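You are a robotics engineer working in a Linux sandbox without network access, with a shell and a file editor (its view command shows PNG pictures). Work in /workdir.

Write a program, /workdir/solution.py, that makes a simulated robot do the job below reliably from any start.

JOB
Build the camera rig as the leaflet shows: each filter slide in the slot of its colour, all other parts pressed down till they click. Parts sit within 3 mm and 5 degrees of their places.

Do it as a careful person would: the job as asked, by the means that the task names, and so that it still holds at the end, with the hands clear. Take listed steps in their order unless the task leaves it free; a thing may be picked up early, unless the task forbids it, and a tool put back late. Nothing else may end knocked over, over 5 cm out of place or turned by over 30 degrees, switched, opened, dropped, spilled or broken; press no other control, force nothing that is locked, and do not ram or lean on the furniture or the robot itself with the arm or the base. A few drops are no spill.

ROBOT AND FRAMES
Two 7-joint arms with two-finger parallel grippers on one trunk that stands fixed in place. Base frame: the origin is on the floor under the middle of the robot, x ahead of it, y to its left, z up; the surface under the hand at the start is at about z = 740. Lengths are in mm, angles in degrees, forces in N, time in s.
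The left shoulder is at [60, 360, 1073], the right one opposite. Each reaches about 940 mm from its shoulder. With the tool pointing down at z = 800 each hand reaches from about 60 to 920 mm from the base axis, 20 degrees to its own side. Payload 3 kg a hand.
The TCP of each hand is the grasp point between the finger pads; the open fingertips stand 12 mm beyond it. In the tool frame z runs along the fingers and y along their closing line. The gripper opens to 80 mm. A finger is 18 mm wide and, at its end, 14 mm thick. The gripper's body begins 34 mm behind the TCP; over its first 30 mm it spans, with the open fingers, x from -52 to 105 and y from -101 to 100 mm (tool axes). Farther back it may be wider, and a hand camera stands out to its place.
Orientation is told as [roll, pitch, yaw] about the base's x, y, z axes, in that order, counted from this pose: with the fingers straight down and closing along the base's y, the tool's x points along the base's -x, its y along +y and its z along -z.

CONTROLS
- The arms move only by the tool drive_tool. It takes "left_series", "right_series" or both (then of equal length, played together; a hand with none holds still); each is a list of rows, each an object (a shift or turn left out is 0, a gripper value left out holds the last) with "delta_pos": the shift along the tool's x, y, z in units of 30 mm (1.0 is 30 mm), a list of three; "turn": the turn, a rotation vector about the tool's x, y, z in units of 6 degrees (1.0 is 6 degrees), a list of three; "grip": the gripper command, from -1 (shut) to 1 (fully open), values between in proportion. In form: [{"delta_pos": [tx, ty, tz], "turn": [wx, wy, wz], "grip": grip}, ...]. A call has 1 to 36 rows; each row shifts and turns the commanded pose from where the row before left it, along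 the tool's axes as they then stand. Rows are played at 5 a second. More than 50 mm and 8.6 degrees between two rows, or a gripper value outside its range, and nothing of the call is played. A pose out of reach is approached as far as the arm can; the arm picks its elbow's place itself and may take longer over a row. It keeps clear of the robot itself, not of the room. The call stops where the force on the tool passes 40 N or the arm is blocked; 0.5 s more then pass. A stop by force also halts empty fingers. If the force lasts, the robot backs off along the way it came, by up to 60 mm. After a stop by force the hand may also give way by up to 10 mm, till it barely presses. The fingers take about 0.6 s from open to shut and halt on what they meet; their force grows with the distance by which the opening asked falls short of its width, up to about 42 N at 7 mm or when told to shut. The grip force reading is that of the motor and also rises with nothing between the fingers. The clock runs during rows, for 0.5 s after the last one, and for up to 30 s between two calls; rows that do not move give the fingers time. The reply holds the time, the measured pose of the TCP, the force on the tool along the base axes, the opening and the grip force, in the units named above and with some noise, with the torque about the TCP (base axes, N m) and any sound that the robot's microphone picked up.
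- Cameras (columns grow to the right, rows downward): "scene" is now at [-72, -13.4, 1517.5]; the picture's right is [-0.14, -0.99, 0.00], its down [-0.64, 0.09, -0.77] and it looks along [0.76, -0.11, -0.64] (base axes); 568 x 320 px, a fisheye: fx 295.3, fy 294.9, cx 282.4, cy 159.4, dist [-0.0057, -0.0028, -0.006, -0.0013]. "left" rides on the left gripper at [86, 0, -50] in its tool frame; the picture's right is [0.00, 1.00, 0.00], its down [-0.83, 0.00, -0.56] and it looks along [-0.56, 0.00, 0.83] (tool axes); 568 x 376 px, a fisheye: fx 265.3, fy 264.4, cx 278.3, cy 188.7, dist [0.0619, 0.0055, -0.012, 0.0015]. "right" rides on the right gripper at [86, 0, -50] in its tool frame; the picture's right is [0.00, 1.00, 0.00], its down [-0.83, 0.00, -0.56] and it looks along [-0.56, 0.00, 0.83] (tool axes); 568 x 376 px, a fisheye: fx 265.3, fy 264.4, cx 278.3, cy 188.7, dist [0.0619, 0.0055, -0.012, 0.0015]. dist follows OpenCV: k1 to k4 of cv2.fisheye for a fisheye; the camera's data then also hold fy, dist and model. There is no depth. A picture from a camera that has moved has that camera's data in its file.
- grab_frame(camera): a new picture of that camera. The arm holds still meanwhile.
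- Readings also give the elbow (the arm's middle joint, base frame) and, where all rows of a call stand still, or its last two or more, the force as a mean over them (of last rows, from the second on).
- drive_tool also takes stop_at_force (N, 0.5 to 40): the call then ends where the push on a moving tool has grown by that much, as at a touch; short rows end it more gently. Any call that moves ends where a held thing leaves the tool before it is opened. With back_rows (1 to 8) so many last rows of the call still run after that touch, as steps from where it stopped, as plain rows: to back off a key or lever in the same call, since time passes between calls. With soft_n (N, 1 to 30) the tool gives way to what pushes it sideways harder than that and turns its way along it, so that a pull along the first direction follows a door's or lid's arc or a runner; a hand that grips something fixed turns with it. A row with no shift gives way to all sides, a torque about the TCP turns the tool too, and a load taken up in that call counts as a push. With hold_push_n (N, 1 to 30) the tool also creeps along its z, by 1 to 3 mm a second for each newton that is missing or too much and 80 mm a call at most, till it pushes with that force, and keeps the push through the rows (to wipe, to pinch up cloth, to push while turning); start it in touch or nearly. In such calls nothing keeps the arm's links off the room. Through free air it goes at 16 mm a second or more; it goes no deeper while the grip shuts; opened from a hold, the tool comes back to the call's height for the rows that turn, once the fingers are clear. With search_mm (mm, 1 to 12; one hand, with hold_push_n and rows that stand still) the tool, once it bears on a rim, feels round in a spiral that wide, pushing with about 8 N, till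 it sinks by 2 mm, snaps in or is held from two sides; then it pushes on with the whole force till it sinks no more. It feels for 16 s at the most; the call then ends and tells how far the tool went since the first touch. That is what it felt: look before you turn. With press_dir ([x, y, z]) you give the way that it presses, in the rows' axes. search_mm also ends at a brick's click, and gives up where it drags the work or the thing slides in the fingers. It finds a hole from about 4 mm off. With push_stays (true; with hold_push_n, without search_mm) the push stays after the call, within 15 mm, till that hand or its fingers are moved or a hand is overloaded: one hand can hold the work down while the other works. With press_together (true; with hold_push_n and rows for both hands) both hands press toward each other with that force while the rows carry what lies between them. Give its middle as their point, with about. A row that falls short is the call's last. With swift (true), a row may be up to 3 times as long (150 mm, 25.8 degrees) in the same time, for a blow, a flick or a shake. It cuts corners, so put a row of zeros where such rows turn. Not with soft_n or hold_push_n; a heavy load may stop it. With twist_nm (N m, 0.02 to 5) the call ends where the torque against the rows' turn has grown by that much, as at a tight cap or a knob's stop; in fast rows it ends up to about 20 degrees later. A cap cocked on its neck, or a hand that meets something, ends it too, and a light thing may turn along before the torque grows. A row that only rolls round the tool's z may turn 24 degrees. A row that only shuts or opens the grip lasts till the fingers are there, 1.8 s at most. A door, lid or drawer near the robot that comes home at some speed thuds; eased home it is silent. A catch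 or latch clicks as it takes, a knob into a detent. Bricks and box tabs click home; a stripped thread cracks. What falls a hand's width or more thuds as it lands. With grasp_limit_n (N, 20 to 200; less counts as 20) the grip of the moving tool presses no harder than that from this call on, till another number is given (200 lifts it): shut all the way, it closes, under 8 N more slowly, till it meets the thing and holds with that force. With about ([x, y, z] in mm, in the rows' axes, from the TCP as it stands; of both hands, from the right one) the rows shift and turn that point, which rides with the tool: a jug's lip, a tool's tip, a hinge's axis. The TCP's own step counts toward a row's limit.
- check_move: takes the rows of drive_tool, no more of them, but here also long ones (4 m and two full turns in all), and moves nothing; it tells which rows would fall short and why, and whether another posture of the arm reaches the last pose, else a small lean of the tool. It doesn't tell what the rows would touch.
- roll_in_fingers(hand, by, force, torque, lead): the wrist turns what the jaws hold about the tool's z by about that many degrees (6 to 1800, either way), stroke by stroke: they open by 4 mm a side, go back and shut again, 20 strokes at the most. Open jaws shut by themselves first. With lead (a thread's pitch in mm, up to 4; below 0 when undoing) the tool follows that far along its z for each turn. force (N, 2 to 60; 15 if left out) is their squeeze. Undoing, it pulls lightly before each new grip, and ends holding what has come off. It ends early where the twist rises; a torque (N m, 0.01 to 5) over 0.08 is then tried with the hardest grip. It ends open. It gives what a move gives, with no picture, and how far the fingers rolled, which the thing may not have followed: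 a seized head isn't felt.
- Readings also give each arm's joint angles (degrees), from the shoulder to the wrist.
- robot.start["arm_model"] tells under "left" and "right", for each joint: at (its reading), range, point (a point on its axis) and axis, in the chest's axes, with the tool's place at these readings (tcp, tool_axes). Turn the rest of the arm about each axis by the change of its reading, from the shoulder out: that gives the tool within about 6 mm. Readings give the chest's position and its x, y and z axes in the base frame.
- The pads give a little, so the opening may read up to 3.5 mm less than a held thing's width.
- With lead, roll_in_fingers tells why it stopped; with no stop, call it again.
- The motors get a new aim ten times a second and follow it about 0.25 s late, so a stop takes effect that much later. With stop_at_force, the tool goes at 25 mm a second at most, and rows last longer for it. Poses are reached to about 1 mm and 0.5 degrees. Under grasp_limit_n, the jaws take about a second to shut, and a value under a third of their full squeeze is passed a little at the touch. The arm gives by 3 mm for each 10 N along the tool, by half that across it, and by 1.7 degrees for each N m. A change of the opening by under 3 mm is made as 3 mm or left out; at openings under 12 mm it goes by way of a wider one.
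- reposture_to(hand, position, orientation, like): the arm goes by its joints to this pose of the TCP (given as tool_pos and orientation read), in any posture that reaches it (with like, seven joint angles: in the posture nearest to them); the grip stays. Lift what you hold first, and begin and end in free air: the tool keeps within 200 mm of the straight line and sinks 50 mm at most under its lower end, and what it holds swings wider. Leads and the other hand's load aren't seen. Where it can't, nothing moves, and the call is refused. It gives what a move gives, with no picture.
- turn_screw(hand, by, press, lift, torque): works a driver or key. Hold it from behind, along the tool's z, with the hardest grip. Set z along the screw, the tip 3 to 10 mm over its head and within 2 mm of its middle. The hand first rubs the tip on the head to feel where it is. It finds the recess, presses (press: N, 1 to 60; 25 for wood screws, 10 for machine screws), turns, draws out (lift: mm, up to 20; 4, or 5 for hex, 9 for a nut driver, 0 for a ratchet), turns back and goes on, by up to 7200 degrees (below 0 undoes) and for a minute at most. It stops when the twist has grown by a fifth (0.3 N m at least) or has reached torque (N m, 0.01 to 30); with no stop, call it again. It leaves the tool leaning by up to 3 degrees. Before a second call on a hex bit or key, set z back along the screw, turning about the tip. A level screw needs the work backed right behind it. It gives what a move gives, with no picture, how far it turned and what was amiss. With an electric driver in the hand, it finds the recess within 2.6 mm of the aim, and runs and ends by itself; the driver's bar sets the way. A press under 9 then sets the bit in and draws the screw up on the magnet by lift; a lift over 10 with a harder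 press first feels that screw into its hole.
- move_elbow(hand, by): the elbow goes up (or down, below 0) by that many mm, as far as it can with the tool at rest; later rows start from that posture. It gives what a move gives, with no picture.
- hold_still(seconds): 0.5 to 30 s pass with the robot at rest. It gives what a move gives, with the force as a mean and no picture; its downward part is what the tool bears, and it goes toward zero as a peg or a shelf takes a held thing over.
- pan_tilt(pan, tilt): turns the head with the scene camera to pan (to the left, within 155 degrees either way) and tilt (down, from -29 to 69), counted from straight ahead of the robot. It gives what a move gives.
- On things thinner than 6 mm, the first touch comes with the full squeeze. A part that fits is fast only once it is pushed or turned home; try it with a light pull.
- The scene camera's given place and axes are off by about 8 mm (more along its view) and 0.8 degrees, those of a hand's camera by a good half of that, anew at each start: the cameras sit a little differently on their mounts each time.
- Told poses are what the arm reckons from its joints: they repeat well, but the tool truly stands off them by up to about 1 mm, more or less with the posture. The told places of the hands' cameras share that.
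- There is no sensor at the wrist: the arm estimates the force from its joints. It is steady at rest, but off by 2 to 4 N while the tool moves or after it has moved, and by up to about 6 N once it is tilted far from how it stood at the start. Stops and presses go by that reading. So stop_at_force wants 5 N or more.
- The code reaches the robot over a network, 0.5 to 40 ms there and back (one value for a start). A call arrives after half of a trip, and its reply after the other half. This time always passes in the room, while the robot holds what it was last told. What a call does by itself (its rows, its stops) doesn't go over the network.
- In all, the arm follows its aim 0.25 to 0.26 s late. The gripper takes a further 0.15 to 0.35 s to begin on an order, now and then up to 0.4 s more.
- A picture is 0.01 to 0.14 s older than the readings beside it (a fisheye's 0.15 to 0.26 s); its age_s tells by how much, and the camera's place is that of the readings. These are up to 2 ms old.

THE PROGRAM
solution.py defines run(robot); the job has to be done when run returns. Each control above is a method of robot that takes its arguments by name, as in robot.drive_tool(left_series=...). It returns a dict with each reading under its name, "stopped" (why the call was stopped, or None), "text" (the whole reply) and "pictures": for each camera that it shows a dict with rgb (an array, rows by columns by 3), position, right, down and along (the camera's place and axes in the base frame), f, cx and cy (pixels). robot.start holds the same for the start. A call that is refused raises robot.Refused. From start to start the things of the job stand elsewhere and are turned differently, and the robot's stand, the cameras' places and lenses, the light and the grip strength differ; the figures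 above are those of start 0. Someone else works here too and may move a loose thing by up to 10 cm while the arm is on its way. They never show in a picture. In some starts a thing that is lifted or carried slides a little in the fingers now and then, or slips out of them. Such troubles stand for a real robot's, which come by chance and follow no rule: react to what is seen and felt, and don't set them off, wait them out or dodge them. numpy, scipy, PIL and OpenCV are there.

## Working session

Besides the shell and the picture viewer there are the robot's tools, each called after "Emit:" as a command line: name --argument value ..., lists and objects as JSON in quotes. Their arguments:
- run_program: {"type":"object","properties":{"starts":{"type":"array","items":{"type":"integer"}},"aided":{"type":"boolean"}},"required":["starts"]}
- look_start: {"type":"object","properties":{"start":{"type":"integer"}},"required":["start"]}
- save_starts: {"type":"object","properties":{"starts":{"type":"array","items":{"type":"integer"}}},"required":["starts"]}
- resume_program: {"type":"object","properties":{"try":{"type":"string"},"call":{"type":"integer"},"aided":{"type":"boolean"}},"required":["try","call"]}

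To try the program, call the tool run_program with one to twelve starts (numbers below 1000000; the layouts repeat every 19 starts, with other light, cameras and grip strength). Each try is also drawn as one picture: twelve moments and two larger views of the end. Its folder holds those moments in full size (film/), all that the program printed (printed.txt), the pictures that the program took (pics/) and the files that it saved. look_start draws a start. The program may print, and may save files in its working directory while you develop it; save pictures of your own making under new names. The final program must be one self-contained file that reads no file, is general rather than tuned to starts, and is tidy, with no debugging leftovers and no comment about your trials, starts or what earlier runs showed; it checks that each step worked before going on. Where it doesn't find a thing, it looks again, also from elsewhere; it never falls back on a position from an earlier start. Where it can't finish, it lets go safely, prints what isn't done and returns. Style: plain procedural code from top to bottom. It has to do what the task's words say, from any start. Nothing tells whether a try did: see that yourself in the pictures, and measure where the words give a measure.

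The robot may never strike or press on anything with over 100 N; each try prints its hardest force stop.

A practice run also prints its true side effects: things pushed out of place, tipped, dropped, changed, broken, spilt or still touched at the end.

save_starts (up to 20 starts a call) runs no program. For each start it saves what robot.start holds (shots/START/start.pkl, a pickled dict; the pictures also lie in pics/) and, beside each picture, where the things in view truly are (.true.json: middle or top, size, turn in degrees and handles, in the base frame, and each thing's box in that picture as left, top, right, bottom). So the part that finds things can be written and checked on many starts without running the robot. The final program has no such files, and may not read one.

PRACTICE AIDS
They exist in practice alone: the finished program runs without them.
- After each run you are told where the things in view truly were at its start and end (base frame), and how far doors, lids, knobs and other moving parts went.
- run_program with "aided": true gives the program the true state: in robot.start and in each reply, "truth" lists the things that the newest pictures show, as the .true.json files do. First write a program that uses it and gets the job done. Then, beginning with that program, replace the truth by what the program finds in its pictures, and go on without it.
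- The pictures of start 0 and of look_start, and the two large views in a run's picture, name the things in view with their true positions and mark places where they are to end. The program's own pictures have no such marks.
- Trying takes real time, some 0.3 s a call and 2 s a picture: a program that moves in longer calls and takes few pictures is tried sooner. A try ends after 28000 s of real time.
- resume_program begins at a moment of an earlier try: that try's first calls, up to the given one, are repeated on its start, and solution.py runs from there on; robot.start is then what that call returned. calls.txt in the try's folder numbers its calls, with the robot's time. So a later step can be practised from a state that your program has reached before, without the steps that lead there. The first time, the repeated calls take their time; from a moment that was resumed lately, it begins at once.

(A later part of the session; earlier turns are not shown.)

```bash
cd /workdir && cat src/h_actions.py
```

```text
# ---------------------------------------------------------------- handling

AIMS = ((0, 0), (0, 0), (1.3, 0), (-1.3, 0), (0, 1.3), (0, -1.3), (1.5, 1.5), (-1.5, -1.5), (1.5, -1.5), (-1.5, 1.5))
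READILY, WARILY, HARDLY = 0.025, 0.15, 1.0  # by how much a pose far from the expected one has to fit better


def holder_of(part):
    return next((hand for hand in HANDS if WORLD.held[hand] is part), None)


def place(thing, frame):
    """Notes a thing's pose and, if it is held, how it sits in the fingers."""
    thing.frame = frame
    if holder_of(thing):
        thing.grasp.tool = inverse(frame) @ tool_of(holder_of(thing))


def close_views(thing, frame):
    """Two views of a thing at a pose from near by, taken by the nearest empty hand."""
    point = carry(frame, thing.model.middle)
    hand = min(HANDS, key=lambda hand: (bool(WORLD.held[hand]), np.linalg.norm(point - SHOULDERS[hand])))
    park(OTHER[hand])
    return look_around(hand, point, 170 + thing.model.size, RANDOM.uniform(35, 55) * np.array([-1, 1]))


def locate(thing):
    """Looks closely at a resting thing and settles its pose; if it has gone, searches the table and the rig."""
    for doubt in DOUBTS:
        if thing.frame is not None:
            thing.last = thing.frame
        if thing.last is not None:
            point, views = carry(thing.last, thing.model.middle), close_views(thing, thing.last)
            thing.frame = None
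            if find(thing, views, [point], doubt) or find(thing, views, blots(thing, views), doubt):
                if thing is not WORLD.stand and not same_pose(thing, thing.frame, thing.last, 10, 10):
                    find_beside(thing, views)
                if np.linalg.norm(middle_of(thing) - point) < 60:
                    return
                continue
        find_missing(sweep(RANDOM.uniform(400, 480)), doubt)
        if thing.frame is None and thing.offered and find_on_rig(thing):
            return
    raise Setback(f"the {thing.name} is not to be seen")


def find_on_rig(part):
    """Looks for a loose part in or on its socket and, if it is there, notes its pose."""
    seat = seats_of(part)[0]
    views = close_views(part, seat)
    fits = [fit(part, raised(seat, height), views, leeway([3, 3, 5], [4, 4, 4]))
            for height in np.linspace(0, part.depth, 4) if views]
    frame, support = max(fits, key=lambda result: result[1], default=(None, 0))
    if support > 0.33:
        part.frame = frame
    return support > 0.33


def find_beside(part, views):
    """Looks anew for the loose things beside a part that has moved, as they may have moved with it."""
    ends = [middle_of(part), carry(part.last, part.model.middle)]
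    beside = [thing for thing in WORLD.parts + [WORLD.holder] if thing is not part and thing.frame is not None
              and np.linalg.norm(middle_of(thing) - ends, axis=1).min() < 130]
    for thing in beside:
        thing.last, thing.frame = thing.frame, None
    for thing in beside:
        if thing is WORLD.holder:
            find_holder(views)
        if thing.frame is None:
            find(thing, views, blots(thing, views) if thing.slide else [carry(thing.last, thing.model.middle)])
        if thing.frame is None and not (thing.slide and part.slide):
            thing.frame = thing.last


def track(thing, views, errors, reluctance=READILY, widening=3, pivot=None, starts=()):
    """Refines a thing's pose within the errors, or the widened ones; tells whether it was there.

    If it fits poorly, the other starts are tried too, each a pose with a handicap.
    """
    wide = errors * widening
    fits = [(*fit(thing, thing.frame, views, errors, pivot), 0),
            (*fit(thing, thing.frame, views, wide, pivot), reluctance)]
    if fits[0][1] < 0.4:
        fits += [(*fit(thing, start, views, wide, pivot), handicap) for start, handicap in starts]
    fits = [(support - handicap, frame) for frame, support, handicap in fits if support > 0.26]
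    if fits:
        place(thing, max(fits, key=lambda entry: entry[0])[1])
    return bool(fits)


def measure(hand, views, reluctance=HARDLY):
    """Finds how the part sits in the fingers, between which it may have slid or swung.

    The hand's own camera sees little of that, and so by itself is hardly believed.
    """
    part, tool = WORLD.held[hand], tool_of(hand)
    starts = [(nudge(part.frame, np.r_[0, 0, 0, swing * tool[:3, 1]], tool[:3, 3]), reluctance + 0.065)
              for swing in (-40, -27, -14, 14, 27, 40)] + [(tool @ inverse(part.grasp.meant), reluctance / 2)]
    if abs(width_of(hand) - part.grasp.width) > 8 or not any(
            track(part, views, leeway([slid, 0.8, slid], [0.6, 2, 0.6], tool[:3, :3]), reluctance,
                  (3, 1.5, 3, 1.5, 3, 1.5), tool[:3, 3], starts) for slid in (1.5, 4.5)):
        part.grasp.exact = False
        raise Setback(f"the {part.name} cannot be made out in the fingers")


def disfavour(part, tool):
    """Makes the grasps near one that has failed less attractive."""
    for grasp in grasps_of(part):
        grasp.cost += 1.5 * same_pose(part, grasp.tool, tool, 14, 10)


def take_aim(part, hand):
    """Refines the pose of a part that a hand is about to take from the table or from the other hand."""
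    giver, view, before = holder_of(part), look(hand), part.frame
    if not giver and not track(part, [view], leeway([2, 2, 0.7], [0.3, 0.3, 1.5])):
        raise Setback(f"the {part.name} is not where it was")
    if giver and not track(part, [view], leeway([2] * 3, [1.5] * 3), WARILY):
        measure(giver, [view, look(giver)], WARILY)
    if giver and not same_pose(part, part.frame, before, 12, 14):
        raise Setback(f"the {part.name} has shifted in the fingers")


def close_in(part, hold):
    """Comes along the fingers to a grasp, steering by pictures, and shuts the fingers on the part."""
    hand, grasp = hold.hand, hold.grasp
    for distance in (APPROACH, 40):
        try:
            drive(hand, backed(part.frame @ grasp.tool, distance), pause=2)
            take_aim(part, hand)
        except Setback:
            drive(hand, backed(tool_of(hand), APPROACH - distance))
            raise
    for _ in range(2):
        drive(hand, part.frame @ grasp.tool, pace=5, stop_at_force=10)
        arrived = apart(tool_of(hand), part.frame @ grasp.tool)[0] < 3.5
        if arrived:
            set_grip(hand, 0)
            break
    if not (arrived and max(grasp.width - 6.5, 0.5) < width_of(hand) < grasp.width + (3 if grasp.exact else 15)):
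        part.misses += 1
        disfavour(part, grasp.tool)
        let_go(hand, hold.opening)
        raise Setback(f"the {hand} hand missed the {part.name}")
    part.grasp = altered(grasp, tool=inverse(part.frame) @ tool_of(hand), meant=grasp.tool, uses=0,
                         openings=[hold.opening])
    WORLD.held[hand], WORLD.held[OTHER[hand]], part.misses = part, None, 0


def let_go(hand, opening):
    """Opens the fingers and draws them back."""
    WORLD.held[hand] = None
    set_grip(hand, opening)
    drive(hand, backed(tool_of(hand), 25), pace=8)
    drive(hand, backed(tool_of(hand), APPROACH - 25), pause=2)


def come_to(hold):
    park(OTHER[hold.hand])
    travel(hold.hand, hold.joints[0])
    set_grip(hold.hand, hold.opening)


def pick_up(part, hold):
    hand = hold.hand
    come_to(hold)
    close_in(part, hold)
    on_rig = part.frame[2, 3] > WORLD.table + 30 and same_pose(part, part.frame, seats_of(part)[0], 90, 25)
    drive(hand, raised(tool_of(hand), 25), pace=6)
    drive(hand, raised(tool_of(hand), max(35, on_rig * (lift_of(part) - 25))), pace=12, pause=2)
    measure(hand, [look(hand)])


def touch_down(hand, limit):
    """Lowers a hand in small steps till it feels a support, by the limit at most."""
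    rest = shift(hand, -2 * Z)
    for _ in range(limit // 2):
        if (shift(hand, -2 * Z) - rest)[2] > 4:
            break


def put_down(part):
    """Lays a held part on the table."""
    hand = holder_of(part)
    hold = resting_place(part, hand)
    if not hold:
        raise Setback(f"there is no place to put the {part.name} down")
    park(OTHER[hand])
    travel(hand, hold.joints[2])
    above = 8 if part.grasp.exact else 36
    drive(hand, raised(hold.frame @ part.grasp.tool, above), pace=8, pause=1)
    touch_down(hand, above + 6)
    let_go(hand, hold.opening)


def draw_near(part, hold):
    """Draws a part over the table, in a pinch or under the shut fingertips."""
    hand, part.misses = hold.hand, 0
    come_to(hold)
    if hold.opening:
        close_in(part, hold)
        start = tool_of(hand)
        drive(hand, pose(hold.pull / 10 + 5 * Z) @ start, pace=3)
        drive(hand, pose(hold.pull + 5 * Z) @ start, pace=5, pause=1)
        drive(hand, pose(hold.pull) @ start, pace=3)
        let_go(hand, hold.opening)
    else:
        tool = part.frame @ hold.grasp.tool
        drive(hand, raised(tool, 9), pace=8, pause=1)
        touch_down(hand, 14)
        drive(hand, pose(hold.pull) @ tool_of(hand), pace=5, hold_push_n=7, press_dir=(-Z @ tool[:3, :3]).tolist())
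        drive(hand, raised(tool_of(hand), 60), pace=10)
        part.frame = pose(hold.pull) @ part.frame


def ways_to_fetch(part):
    """Holds with which to draw a part to a better place, unless it is easily taken up, and holds to take it up."""
    picks = picks_of(part, grasps_of(part), obstacles(part))
    stuck = not picks or part.misses > 1
    hauls = hauls_of(part) if stuck or picks[0].cost > 5.5 else []
    return [haul for haul in hauls if stuck or haul.gain > 0.7], picks


def fetch(part):
    """Takes up, or draws nearer, a part from whose place no way leads to the rig."""
    hauls, picks = ways_to_fetch(part)
    if hauls:
        draw_near(part, hauls[0])
    elif picks:
        pick_up(part, picks[0])
    else:
        raise Setback(f"no hand gets at the {part.name}")


def hand_over(part, plan):
    """Passes a part to the other hand."""
    giver, taker, opening = plan.pick.hand, plan.next.hand, part.grasp.openings[0]
    park(taker)
    travel(giver, plan.meeting.give)
    drive(giver, plan.meeting.frame @ part.grasp.tool, pause=2)
    measure(giver, [look(giver)])
    if not same_pose(part, part.frame, plan.meeting.frame, 10, 8) or between_hands(plan.pick, plan.next) < 3:
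        raise Setback(f"the {part.name} has shifted in the fingers")
    travel(taker, plan.meeting.take)
    set_grip(taker, plan.next.opening)
    close_in(part, plan.next)
    let_go(giver, opening)
    park(giver)
    measure(taker, [look(taker)])


def watch_from_side(part, setting):
    """Brings the free hand to where it sees the seat across the holding hand's line of sight; tells if it could."""
    hand, tool = OTHER[setting.hand], setting.frame @ part.grasp.tool
    point = carry(setting.frame, Z * (part.depth + 20))
    points = carry(raised(setting.frame, part.depth + 10), part.model.skin[::9])
    scene = others(part) + [(gripper_of(round(part.grasp.width), False), raised(tool, part.depth + 10))]

    def worth(candidate):
        eye = carry(candidate, LENS)
        shown = render(scene, eye, unit(points - eye))[0] > np.linalg.norm(points - eye, axis=1)
        across = min(abs(unit(point - eye) @ tool[:3, 1]), 0.6)
        chance = RANDOM.uniform(1, 1.1 ** part.grasp.uses ** 2)
        return chance * shown.mean() * (0.5 + across) / np.linalg.norm(point - eye)

    for distances in ((240, 300), (370,)):
        tools = [aimed(point, distance, bearing, dip)
                 for distance in distances for dip in (28, 42) for bearing in range(0, 360, 15)]
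        if look_from(hand, sorted(tools, key=worth, reverse=True), arm_of(setting.hand, setting.joints)):
            return True
    return False


def compare(part, views, reluctance=READILY):
    """Measures the part and the rig in the same views; gives the seat that the part is nearest to."""
    stand, mounts = WORLD.stand, dict(WORLD.mounts)
    if not track(stand, views, leeway([1, 1, 0.5], [0.1, 0.1, 0.4])):
        WORLD.stand_moved = True
        raise Setback("the stand is not where it was")
    if holder_of(part):
        measure(holder_of(part), views, reluctance)
    elif not track(part, views, leeway([1.5] * 3, [1] * 3)):
        raise Setback(f"the {part.name} is not on the rig")
    calibrate([stand, part], views, [leeway([0.7] * 3, [0.1] * 3)] * 2
              + [leeway([1, 1, 0.3], [0.1, 0.1, 0.4]), leeway([1.5] * 3, [1] * 3)], [(6, 2), (4, 1.3), (4, 1)])
    WORLD.mounts = mounts
    place(part, part.frame)
    return min(seats_of(part), key=lambda seat: apart(seat, part.frame)[1])


def press(hand, part, home, slack):
    """Lowers a part into its socket in small steps and pushes it home; tells whether it went there.

    It pushes hard only when it is deep enough, give or take the slack, to be past the rim,
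    and then toward the middle of the foot, so that the part does not tilt in the fingers.
    """
    foot = (home @ inverse(part.grasp.tool) - home)[:3, 3]
    lean = foot * [1, 1, 0] / -foot[2]
    drive(hand, raised(home, part.depth + 5), pause=1)
    rest, clicks = shift(hand, -2 * Z), WORLD.clicks
    aim, load = tool_of(hand)[:3, 3], np.zeros(3)
    catch = slack + (4 if part.slide else max(part.depth - 5, 4))
    for _ in range(40):
        height, part.clicked = tool_of(hand)[2, 3] - home[2, 3], WORLD.clicks > clicks
        enough = 17 if part.clicked else 12 if height > catch else 6 if part.slide else 33
        if WORLD.state["stopped"] or load[2] > enough or height < -4:
            break
        sideways = (load * [1, 1, 0] + lean * max(load[2] - 8, 0)) / 6 * (load[2] > 3)
        step = sideways - Z * (5 if 8 < height < part.depth - 8 else 2)
        load, aim = shift(hand, step) - rest, aim + step
    if not WORLD.state["stopped"]:
        shift(hand, tool_of(hand)[:3, 3] - aim)
    if part.slide:
        return height < 10
    return part.clicked or (abs(height) < 4 and (shift(hand, 4 * Z) - rest)[2] < -9)


def set_in(part, setting):
    """Takes a held part to the rig and presses it into its socket, trying round the aim if it meets the rim."""
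    hand, seat = setting.hand, setting.frame
    park(OTHER[hand])
    part.offered = True
    travel(hand, setting.joints[2])
    drive(hand, raised(seat @ part.grasp.tool, lift_of(part)), pause=2)
    hands = HANDS if watch_from_side(part, setting) else [hand]
    try:
        for attempt, offset in enumerate(AIMS):
            seat = compare(part, [look(one) for one in hands])
            if not hold_at(hand, seat, part.grasp, obstacles(part), lift_of(part)):
                raise Setback(f"the {part.name} has shifted in the fingers")
            drive(hand, raised(seat @ part.grasp.tool, part.depth + 9), pace=8, pause=2)
            seat = compare(part, [look(one) for one in hands], WARILY)
            if press(hand, part, seat @ pose([*offset, 0]) @ part.grasp.tool, min(0.7 * attempt, 2.5)):
                break
            drive(hand, raised(seat @ part.grasp.tool, lift_of(part)), pace=8, pause=2)
        else:
            raise Setback(f"the {part.name} did not go home")
    except Setback:
        tool = tool_of(hand)
        drive(hand, raised(tool, (seat @ part.grasp.tool - tool)[2, 3] + lift_of(part)), pace=8)
        raise
    let_go(hand, part.grasp.openings[0])
    if not (sits(part, [look(one) for one in hands]) or sits(part, close_views(part, seat))):
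        if not part.clicked:
            raise Setback(f"the {part.name} does not sit right")
        print(f"The {part.name} has clicked, but cannot be made out at its place.")
    WORLD.stand.model = model_of(WORLD.stand.model.solids + placed(part.model.solids, part.seat), 4)
    part.built, part.frame = True, None


def sits(part, views):
    """Whether these views show a part at its place on the rig."""
    try:
        distance, angle = apart(compare(part, views), part.frame, part.model.middle)
    except Setback:
        return False
    WORLD.stand_moved = False
    return distance < (5 if part.clicked else 3) and angle < 5
```

```bash
cd /workdir && cat src/g_planning.py src/c_things.py
```

```text
# ---------------------------------------------------------------- planning

APPROACH = 90


def openings_for(part, tool, width):
    """The openings at which the gripper clears a part that is this wide between the fingers."""
    skin = carry(inverse(tool), part.model.skin)
    return [opening for opening in (min(round(width) + 22, 80), min(round(width) + 11, 80))
            if gap(gripper_of(opening), skin).min() > 2.5]


def grasps_of(part):
    """All ways to hold a part: the tool's pose in the part's frame, and the openings that clear the part."""
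    if part.grasps is None:
        part.grasps = []
        for site, flip in itertools.product(part.sites, (1, -1)):
            lever = np.linalg.norm(np.cross(part.heart - site.point, site.axis))
            for angle in range(-min(site.fan, 165), site.fan + 1, 15):
                along, across = turn(site.axis * angle) @ site.toward, site.axis * flip
                for back in (0, 3):
                    tool = pose(site.point - back * along, np.c_[np.cross(across, along), across, along])
                    skin = carry(inverse(tool), part.model.skin) + np.array([[3, 0, -2], [-3, 0, -2]])[:, None]
                    openings = openings_for(part, tool, site.width)
                    if openings and gap(gripper_of(round(site.width) + 4), skin).min() > 0.5:
                        part.grasps.append(Record(tool=tool, width=site.width, openings=openings, firm=site.firm,
                                                  exact=True, cost=site.cost + (lever / 40) ** 2 + back / 6))
                        break
    return part.grasps


def skewed_grasps(part):
    """Grasps turned about the upright. They reach farther, but serve only to fetch a resting part nearer."""
    found = []
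    for grasp, skew in itertools.product(grasps_of(part), (-36, -24, -12, 12, 24, 36)):
        tool = nudge(grasp.tool, np.r_[0, 0, 0, part.frame[2, :3] * skew], grasp.tool[:3, 3])
        openings = part.frame[2] @ tool[:, 2] < -0.45 and openings_for(part, tool, grasp.width + abs(skew) / 2)
        if openings:
            found.append(altered(grasp, tool=tool, openings=openings, exact=False,
                                 cost=grasp.cost + 1 + abs(skew) / 18))
    return found


def hold_at(hand, frame, grasp, things, lift):
    """How well a hand can hold a part at a pose, come and go along its fingers, and lift it; or None."""
    tool = frame @ grasp.tool
    if tool[2, 2] > -0.45:
        return None
    room, opening = max((min(hand_room(tool, opening, things), 9), opening) for opening in grasp.openings)
    in_hand = any(part and part.grasp is grasp for part in WORLD.held.values())
    way = room > (0.3 if in_hand else 2.2) and stance(hand, [backed(tool, APPROACH), tool, raised(tool, lift)], things)
    if not way:
        return None
    cost = way.cost + grasp.cost + 4 * (1 + tool[2, 2]) + 3 / max(room - 1, 1) + 0.5 * (opening < grasp.width + 15)
    return Record(hand=hand, frame=frame, grasp=grasp, opening=opening, joints=way.joints, cost=cost)


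def picks_of(part, grasps, things):
    """The holds in which a resting part can be taken; a grasp too deep for the table is made shallower."""
    found = []
    for grasp in grasps:
        tool = part.frame @ grasp.tool
        lowest = carry(tool, gripper_of(grasp.openings[-1]).corners)[:, 2].min() - WORLD.table
        lack = np.clip(1.4 - lowest, 0, 12)
        grasp = altered(grasp, tool=pose(lack * part.frame[2, :3]) @ grasp.tool, cost=grasp.cost + lack / 6)
        found += [hold_at(hand, part.frame, grasp, things, 60) for hand in HANDS]
    return sorted(filter(None, found), key=lambda hold: hold.cost)


def picks_in_turn(part):
    """The holds, good enough to carry a part, that are open when its turn has come."""
    return [pick for pick in picks_of(part, grasps_of(part), obstacles_in_turn(part)) if pick.cost < 7]


def fingertips_on(part):
    """Ways to set the shut fingertips well inside the top of a part that lies low, told as grasps."""
    heart = carry(part.frame, part.heart)
    eye = heart + 5000 * Z
    rays = unit(level_grid(heart, 3.0, 15).reshape(-1, 3) - eye)
    tops = eye + rays * np.minimum(cast(part.model, part.frame, eye, rays)[0], 6000)[:, None]
    inside = cv2.distanceTransform(np.uint8(tops[:, 2] > tops[:, 2].max() - 3).reshape(31, 31), cv2.DIST_L2, 3)
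    point = tops[(np.minimum(inside.ravel(), 4) - np.linalg.norm(tops - heart, axis=1) / 30).argmax()]
    rotations = [turn(Z * bearing) @ turn(-Y * lean) @ turn(Z * roll) @ DOWNWARD
                 for bearing in range(0, 360, 15) for lean in (2, 12, 25, 38) for roll in (0, 180)]
    tools = [pose(point, rotation) @ pose([9 * np.sign(rotation[2, 0]), 0, -12]) for rotation in rotations]
    return [Record(tool=inverse(part.frame) @ tool, width=0, openings=[0], exact=False, cost=1)
            for tool in tools if point[2] < WORLD.table + 60]


def outlying(point):
    """How far a point lies from the part of the table where the arms work easily."""
    return np.linalg.norm(point[:2] - np.clip(point[:2], (420, -360), (600, 360)))


def effort(part, frame):
    """What it would cost to take a part up from a pose, counting how far out that lies."""
    picks = picks_of(altered(part, frame=frame), grasps_of(part), obstacles(part))
    return min([pick.cost for pick in picks] + [10]) + outlying(carry(frame, part.model.middle)) / 40


def hauls_of(part):
    """Holds, each with a pull, that draw a resting part over the table to a better place; the best first."""
    things, skin, pulls = obstacles(part), carry(part.frame, part.model.skin), []
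    for bearing, length in itertools.product(range(0, 360, 15), (40, 70, 100, 140)):
        steps = np.linspace(0.15, 1, 6)[:, None] * length * (turn(Z * bearing) @ X)
        room = things.query(skin + steps[:, None])[0].min(1)
        if room.min() > min(6, things.query(skin)[0].min()) and inland(skin + steps[-1]).min() > 40:
            pulls.append((100 / room[-1] + outlying(middle_of(part) + steps[-1]) / 40 + RANDOM.uniform(0, 0.7), steps))
    holds = picks_of(part, grasps_of(part) + skewed_grasps(part) + fingertips_on(part), things)[:14]
    found, now = [], effort(part, part.frame)
    for cost, steps in sorted(pulls, key=lambda pull: pull[0]):
        for hold in sorted(holds, key=lambda hold: hold.cost + RANDOM.uniform(0, 1)):
            tools = pose(steps) @ part.frame @ hold.grasp.tool
            if (all(hand_room(raised(tool, 6), hold.opening, things) > 5 for tool in tools)
                    and stance(hold.hand, tools[[0, 2, 5]], things)):
                gain = now - effort(part, pose(steps[-1]) @ part.frame)
                found.append(altered(hold, pull=steps[-1], gain=gain, cost=hold.cost + cost - gain))
                break
        if len(found) == 8:
            break
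    return sorted(found, key=lambda haul: haul.cost)


def seats_of(part):
    """The poses in which a part is built in."""
    return [WORLD.stand.frame @ part.seat @ pose(rotation=turn(Z * half)) for half in (0, 180)[:1 + part.twin]]


def lift_of(part):
    """How high over its seat a part is clear of the whole rig."""
    return max([49] + [one.seat[2, 3] + one.model.corners[:, 2].max() for one in part.earlier]) - part.seat[2, 3] + 30


def between_hands(one, two):
    """Least distance between two grippers that hold one part."""
    return min(gap(gripper_of(a.opening), carry(inverse(a.grasp.tool) @ b.grasp.tool, gripper_of(b.opening).skin)).min()
               for a, b in ((one, two), (two, one)))


def crowding(one, two):
    """The cost of two holds on one part being near to each other."""
    room = between_hands(one, two)
    return 12 / room if room >= 5 else np.inf


def free_spots(part, radius):
    """Points of the table before the robot, the emptiest and most central first."""
    spots = level_grid(np.array([560, 0, WORLD.table]), 40.0, 8).reshape(-1, 3)
    room = np.minimum(cKDTree(obstacles(part).data[:, :2]).query(spots[:, :2])[0], inland(spots) - 40)
    cost = np.maximum(radius - room, 0) / 25 + ((spots - [520, 0, WORLD.table]) ** 2).sum(1) / 220 ** 2
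    return [(spots[i], room[i]) for i in np.argsort(cost)]


def meeting_of(part, give, take, things):
    """A pose in the air, low over a free spot, at which a part passes well from one hold to the other; or None."""
    inward = [unit([0.25, -np.sign(SHOULDERS[hold.hand][1]) * 0.7, -0.67]) for hold in (give, take)]
    facing = Rotation.align_vectors(np.vstack([inward, X * 0.01]), [give.grasp.tool[:3, 2], take.grasp.tool[:3, 2],
                                                                    X * 0.01])[0].as_matrix()
    spots, found = free_spots(part, 90)[:12], []
    for trial in range(60):
        spot, height = spots[RANDOM.integers(len(spots))][0], RANDOM.uniform(110, 200 + 2 * trial)
        rotation = turn(RANDOM.normal(size=3) * [12, 30, 15] * min(trial / 10, 1.5)) @ facing
        frame = pose(spot + Z * height, rotation) @ pose(-part.model.middle)
        ways, other_arm = [], None
        for hold in (give, take):
            tool = frame @ hold.grasp.tool
            way = stance(hold.hand, [tool, backed(tool, APPROACH)], things, other_arm)
            if not way or hand_room(tool, 80, things) < 30:
                break
            ways.append(way)
            other_arm = arm_of(hold.hand, way.joints)
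        if len(ways) == 2 and things.query(carry(frame, part.model.corners))[0].min() > 40:
            found.append(Record(frame=frame, give=ways[0].joints[0], take=ways[1].joints[1],
                                cost=ways[0].cost + ways[1].cost + height / 150))
        if len(found) == 8:
            break
    return min(found, key=lambda meeting: meeting.cost, default=None)


def passing(part, gives, takes, things, best=None):
    """The best way to pass a part from one of these holds to one of those, if it beats the best so far."""
    pairs = [(give.cost + take.cost + 5, give, take) for give in gives for take in takes if give.hand != take.hand]
    meetings = 0
    for cost, give, take in sorted(pairs, key=lambda pair: pair[0]):
        if meetings > (8 if best else 30) or (best and cost > best.cost - 0.3):
            break
        cost += crowding(give, take)
        if cost < (best.cost if best else np.inf):
            meeting, meetings = meeting_of(part, give, take, things), meetings + 1
            cost += max(meeting.cost - 3, 0) if meeting else np.inf
        if cost < (best.cost if best else np.inf):
            best = Record(pick=give, next=take, meeting=meeting, cost=cost)
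    return best


def route(part, picks):
    """The best way from one of these holds to the part's seat, or None.

    It leads there directly, or by way of the other hand, or else by way of the other hand and back.
    """
    if not picks:
        return None
    things, seats, lift = obstacles_in_turn(part), seats_of(part), lift_of(part)
    pairs = [(pick, hold_at(pick.hand, seat, pick.grasp, things, lift)) for pick in picks for seat in seats
             if pick.grasp.firm]
    best = min((Record(pick=pick, next=setting, meeting=None, cost=pick.cost + setting.cost)
                for pick, setting in pairs if setting), key=lambda plan: plan.cost, default=None)
    settings = [hold_at(hand, seats[0], grasp, things, lift)
                for hand in HANDS for grasp in grasps_of(part) if grasp.firm]
    settings = sorted(filter(None, settings), key=lambda hold: hold.cost)
    best = passing(part, picks, settings, things, best)
    if best:
        return best
    relays = [Record(hand=hand, grasp=grasp, opening=grasp.openings[0])
              for hand in {OTHER[pick.hand] for pick in picks} for grasp in grasps_of(part)]
    for relay in relays:
        onward = [setting for setting in settings if setting.hand != relay.hand][:6]
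        relay.cost = relay.grasp.cost + 5 + min((one.cost + crowding(relay, one) for one in onward), default=np.inf)
    return passing(part, picks[:8], [relay for relay in relays if relay.cost < 20], things)


def resting_place(part, hand):
    """The hold in which to put a held part on a free spot, so that it lies well for the rig; or None."""
    things, holds = obstacles(part), []
    rests = [(rest, 0) for rest in part.rests if carry(rest, part.heart)[2] < 40]
    for rotation in (part.frame[:3, :3], DOWNWARD @ part.grasp.tool[:3, :3].T):
        rest = lowered(part.model, pose(-rotation @ part.model.middle, rotation))
        rests.append((raised(rest, -WORLD.table), 20))
    for (spot, room), (rest, cost), yaw in itertools.product(free_spots(part, 130)[:36:3], rests, range(0, 360, 30)):
        frame = pose(spot + 3 * Z, turn(Z * yaw)) @ rest
        tipping = np.degrees(np.arccos(min(frame[2, :3] @ part.frame[2, :3], 1)))
        if room > part.model.size + 10 and (part.grasp.exact or tipping < 20 or cost):
            hold = hold_at(hand, frame, part.grasp, things, 60)
            holds += [altered(hold, cost=hold.cost + cost + tipping / 30 + 150 / room)] if hold else []
    holds.sort(key=lambda hold: hold.cost + RANDOM.uniform(0, 1.5))
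    for hold in holds[:12]:
        held_at, part.frame = part.frame, raised(hold.frame, -3)
        plan = route(part, picks_in_turn(part))
        part.frame, hold.cost = held_at, hold.cost + (plan.cost if plan else 15)
        if plan and plan.cost < 12 and hold.cost < 28:
            return hold
    return min(holds[:12], key=lambda hold: hold.cost, default=None)


# ---------------------------------------------------------------- the things
# A part's frame has its origin under the middle of its foot and, once built in, the stand's axes.

def stand_solids():
    solids = (box(-150, 150, 58, 0, 14, GREY, 3) + box(-60, 40, 42, 14, 42, GREY, 2)
              + box(89, 133, 42, 15, 35, GREY, 1.5) + box(-127, -77, 42, 15, 35, GREY, 1.5)
              + rim(-54, 34, 26, 42, 48, 3.4, SILVER) + rim(90.5, 133.5, 34, 35, 41, 3.4, SILVER)
              + rim(-124, -80, 30, 35, 49, 3.4, BLACK))
    for y in (-30, 30):
        solids += rod(0, -144, 147, (y, 25), 7.3, SILVER)
    for x in (-102, 112):
        solids += rod(1, -51, -42, (x, 25), 6.8, RED)
    return solids


def camera_solids():
    return (box(-40, 40, 22, 0, 7, SILVER) + box(-50, 40, 28, 7, 71, LIGHT_GREY, 4)
            + rim(-37, 27, 17.6, 71, 76.5, 3.4, SILVER) + rod(0, 40, 44, (0, 39), 25, SILVER, 20)
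            + rod(0, 44, 54, (0, 39), 24.5, BLACK, 20) + rod(0, 54, 100, (0, 39), 26, BLACK, 20, 2)
            + box(-13, 30, 28.1, 28.6, 48.4, BLACK) + rod(1, -28.1, 28.1, (-30, 41), 6.3, RED))


def battery_solids():
    return (box(-18, 18, 26, 0, 2.5, BLACK) + box(-17.8, 17.8, 25.8, 2.5, 69.6, BLACK, 1)
            + box(-15.5, 15.5, 25.9, 56, 66, GREEN))


def matte_solids():
    solids = (box(-17.5, 17.5, 30, 0, 7, SILVER) + box(-18.5, 18.5, 46, 7, 12, BLACK)
              + hood(18.5, 36.4, (45.2, 12, 89), (58.2, 9, 89), 3, BLACK))
    for x0, x1 in ((-18.5, -14.5), (-4.7, 4.7), (14.5, 18.5)):
        solids += window(x0, x1, 46, 12, 89, 14, 5.5, 11, BLACK)
    for y in (-44, 44):
        solids += (box(-18.5, 18.5, 2, 12, 89, BLACK, y=y) + box(-16.2, -3, 2.2, 57, 89.2, ORANGE, y=y)
                   + box(3, 16.2, 2.2, 57, 89.2, BLUE, y=y))
    return solids


def slide_solids(colour):
    glass = tuple(0.55 * np.array(colour) + 0.65)
    return (window(-3, 3, 40, 0, 71.3, 7.5, 7.5, 7.5, colour) + box(-0.8, 0.8, 32.5, 7.5, 63.8, glass)
            + box(-3, 3, 13.7, 71.3, 98, colour))


def handle_solids():
    return (box(-28, 28, 14, 0, 6, SILVER) + box(5, 25.5, 10, 6, 26, BLACK, 1)
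            + box(4.2, 41.8, 16.8, 26, 44, BLACK, 1) + rim(4.2, 41.8, 16.8, 44, 49, 3, SILVER)
            + box(-52, 4.2, 11, 26, 43.4, WOOD, 5))


def monitor_solids():
    return (box(-15, 15, 13, 0, 6, SILVER) + box(-8, 8, 5.6, 6, 13, BLACK)
            + box(-46, 46, 8, 13, 71, BLACK, 3.5) + box(-42, 42, 0.1, 17, 67, NAVY, y=-8))


def holder_solids():
    return (box(-42, 42, 50, 0, 4.5, GREY) + rim(-31.3, -16.7, 44.5, 4.5, 21, 3.4, GREY)
            + rim(16.7, 31.3, 44.5, 4.5, 21, 3.4, GREY))


def leaflet_solids():
    """The two large dark pictures at the leaflet's foot, by which it is known."""
    prints = box(12, 189, 0.2, 18, 87, GREY) + box(-138, -56, 0.2, 25, 64, GREY)
    return placed(prints, pose([0, -100, 0], turn(-30 * X)))


def easel_solids():
    return [loft(*[[(x, -100, 0), (x, 100, 0), (x, 57, 270)] for x in (-212, 212)], PAPER)]


def pinches(points, axis, width, toward, fan, firm=False, cost=0):
    """Places to pinch along an axis, coming from within fan of toward; firm ones serve to press home."""
    return [Record(point=point, axis=unit(axis), width=width, toward=unit(toward), fan=fan, firm=firm, cost=cost)
            for point in points]


def camera_pinches():
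    found = (pinches([(x, 0, 58) for x in (-27, -15, 0, 15)], Y, 56, -Z, 45, True)
             + pinches([(-35, 0, 39)], Y, 56, X, 75) + pinches([(0, 0, 20)], Y, 56, Z, 45))
    for x, cost in ((56, 1.5), (66, 1.5), (86, 4)):
        found += pinches([(x, 0, 39)], Z, 52, -Y, 180, cost=cost) + pinches([(x, 0, 39)], Y, 52, -Z, 180, cost=cost)
    for side, (x, lean) in itertools.product((-1, 1), ((40, 0), (42.5, 0.27), (42.5, -0.27))):
        found += pinches([(x, 14 * side, 35.5)], Z, 71, (-lean, -side, 0), 0, cost=abs(lean))
    return found


def battery_pinches():
    return (pinches([(x, 0, 56) for x in (-5, 0, 5)], Y, 52, -Z, 60, True)
            + pinches([(0, 0, 56)], X, 36, -Z, 60, True)
            + pinches([(0, 0, 14), (0, 0, 35)], Y, 52, Z, 135)
            + pinches([(0, y, z) for y in (-12, 12) for z in (14, 56)], X, 36, Z, 180)
            + pinches([(0, y, 34.8) for y in (-12, 12)], Z, 69.6, Y, 180, cost=2))


def matte_pinches():
    found = (pinches([(9, y, 88) for y in (-14, 0, 14)], X, 55, -Z, 30, True)
             + pinches([(35, y, 87.5) for y in (-30, 0, 30)], Z, 3, -X, 60)
             + pinches([(35, y, 10.7) for y in (-30, 0, 30)], (3, 0, 18), 3, (-18, 0, 3), 60)
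             + pinches([(-10, 0, 83.5)], Z, 11, X, 45) + pinches([(-10, 0, 8.7)], Z, 17.5, X, 45))
    for side in (-1, 1):
        found += (pinches([(-10, 39 * side, 48)], Y, 14, X, 45)
                  + pinches([(35, 55.7 * side, z) for z in (35, 62)], (-13, 18 * side, 0), 2.5,
                            (-18, -13 * side, 0), 60))
    return found


def slide_pinches():
    return (pinches([(0, 0, 94)], Y, 27.4, -Z, 60, True) + pinches([(0, 0, 88)], Y, 27.4, Z, 120)
            + pinches([(0, -36, 12)], X, 6, Y, 45) + pinches([(0, 36, 12)], X, 6, -Y, 45))


def handle_pinches():
    return (pinches([(-12, 0, 37), (-18, 0, 37)], Y, 22, -Z, 45, True) + pinches([(18, 0, 38)], Y, 33.6, -Z, 45, True)
            + pinches([(-25, 0, 35), (-41, 0, 35)], Y, 22, Z, 180) + pinches([(26, 0, 36)], Y, 33.6, Z, 135)
            + pinches([(-41, y, 34.7) for y in (-2, 2)], Z, 17.4, Y, 180)
            + pinches([(16, y, 24.5) for y in (-8, 8)], Z, 49, Y, 180) + pinches([(0, 0, 3)], X, 56, Z, 135, cost=1.5)
            + pinches([(23, 20.5, 52.7)], X, 37.6, -Y - Z, 15, cost=5)
            + pinches([(23, -20.5, 52.7)], X, 37.6, Y - Z, 15, cost=5))


def monitor_pinches():
    return (pinches([(x, 0, 58) for x in (-10, 0, 10)], Y, 16, -Z, 45, True)
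            + pinches([(-33, 0, 42), (33, 0, 42)], Y, 16, Z, 180)
            + pinches([(x, y, 42) for x in (-34, 34) for y in (-5, 5)], Z, 58, Y, 180)
            + pinches([(0, 0, -1)], X, 30, Z, 135, cost=2))


def rests_of(model, heart, twin):
    """The poses, over a table's origin, in which a model can lie."""
    hull, found = ConvexHull(model.corners), []
    for down in hull.equations[:, :3]:
        height = model.corners @ down
        tilt = Rotation.align_vectors([-Z], [down])[0].as_matrix()
        feet = (model.corners[height > height.max() - 0.3] - heart) @ tilt.T
        margin = -ConvexHull(feet[:, :2], qhull_options="QJ").equations[:, 2].max()
        found.append((margin, down, pose([*-(tilt @ model.middle)[:2], height.max()], tilt)))
    rests, downs = [], []
    for margin, down, rest in sorted(found, key=lambda entry: -entry[0]):
        if margin > 2.5 and all(down @ other < 0.97 for other in downs):
            rests.append(rest)
            downs += [down, down * [-1, -1, 1]] if twin else [down]
    return rests


def thing_of(name, solids, sites=(), seat=None, depth=0, twin=False, spacing=3.0, sure=1.25, yaws=(0, 360)):
    """A part has a seat on the stand, in a socket of this depth; a twin looks the same turned half round.

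    It is looked for within these yaws, and a match that scores more than sure counts as the thing. Last is the pose
    in which it was last known; a fallen part has once left the fingers, an offered one has been taken to the rig.
    """
    model = model_of(solids, spacing)
    heart = np.average([s.corners.mean(0) for s in solids], axis=0,
                       weights=[ConvexHull(s.corners).volume for s in solids])
    return Record(name=name, model=model, heart=heart, sites=sites, seat=seat and pose(seat), depth=depth,
                  twin=twin, sure=sure, yaws=yaws, rests=rests_of(model, heart, twin) if seat else [pose()],
                  frame=None, last=None, fallen=False, offered=False, clicked=False, built=False, misses=0,
                  grasps=None, slide=name.endswith("slide"), telling=np.ones(4, np.float32))


def make_things():
    """The stand, the leaflet, the slides' holder, and the parts in the leaflet's order."""
    parts = [
        thing_of("camera", camera_solids(), camera_pinches(), (-10, 0, 43), 5),
        thing_of("battery", battery_solids(), battery_pinches(), (-102, 0, 35), 14, twin=True),
        thing_of("matte box", matte_solids(), matte_pinches(), (112.2, 0, 34.3), 6.5),
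        thing_of("blue slide", slide_solids(BLUE), slide_pinches(), (121.7, 0, 47), 77, twin=True, sure=0.95),
        thing_of("orange slide", slide_solids(ORANGE), slide_pinches(), (102.7, 0, 47), 77, twin=True, sure=0.95),
        thing_of("handle", handle_solids(), handle_pinches(), (-15, 0, 114), 5.5),
        thing_of("monitor", monitor_solids(), monitor_pinches(), (8, 0, 158), 5)]
    for index, part in enumerate(parts):
        part.earlier = parts[:index]
        if part.slide:
            part.rests = [part.rests[0], pose([0, 0, 4.5])]
            part.telling = np.float32([0, 1, 0, 0] if "orange" in part.name else [0, 0, 1, 0])
    return (thing_of("stand", stand_solids(), spacing=4.0, sure=1.0),
            thing_of("leaflet", leaflet_solids(), sure=1.0, yaws=(-130, -50)),
            thing_of("holder", holder_solids(), twin=True, sure=1.05), parts)


@functools.lru_cache(maxsize=None)
def gripper_of(opening, swept=True):
    """The gripper in the tool's frame; swept, it is a little fuller and covers the way that it retreats."""
    def outline(x, y0, y1, z):
        return [(-x, y0, z), (x, y0, z), (x, y1, z), (-x, y1, z)]

    solids, inner, back = [], opening / 2, -200 if swept else -86
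    for side in (-1, 1):
        solids += box(-9, 9, 7, -7, 12, BLACK, y=side * (inner + 7))
        solids.append(loft(outline(9.5, side * inner, side * (inner + 17), -7),
                           outline(12, side * (inner if swept else inner + 10), side * (inner + 34), -34), SILVER))
    solids.append(loft(outline(21 + 3 * swept, -103, 103, -34), outline(31 + 3 * swept, -106, 106, -70), PAPER))
    solids += (box(-35, 35, 107, -170, -70, PAPER) + box(-58, -25, 20, back, -43, BLACK)
               + box(70, 118, 16, back, -42, BLACK) + box(25, 70, 10, back - 16, -68, BLACK)
               + box(-50, 50, 50, -230, -112, PAPER))
    return model_of(solids, 5.0)
```

```bash
cd /workdir && ls runs | tail -30; ls runs/028* | head -20
```

```text
026_start106
026_start107
026_start108
026_start109
026_start98
026_start99
027_start110
027_start111
027_start112
027_start113
027_start114
027_start115
027_start116
027_start118
027_start122
027_start125
027_start126
027_start144
028_start117
028_start119
028_start120
028_start121
028_start123
028_start124
028_start127
028_start128
028_start132
028_start133
028_start142
028_start146
runs/028_start117:
calls.txt
film
film.png
pics
printed.txt
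solution.py

runs/028_start119:
calls.txt
film
film.png
pics
printed.txt
solution.py

runs/028_start120:
calls.txt
film
film.png
```

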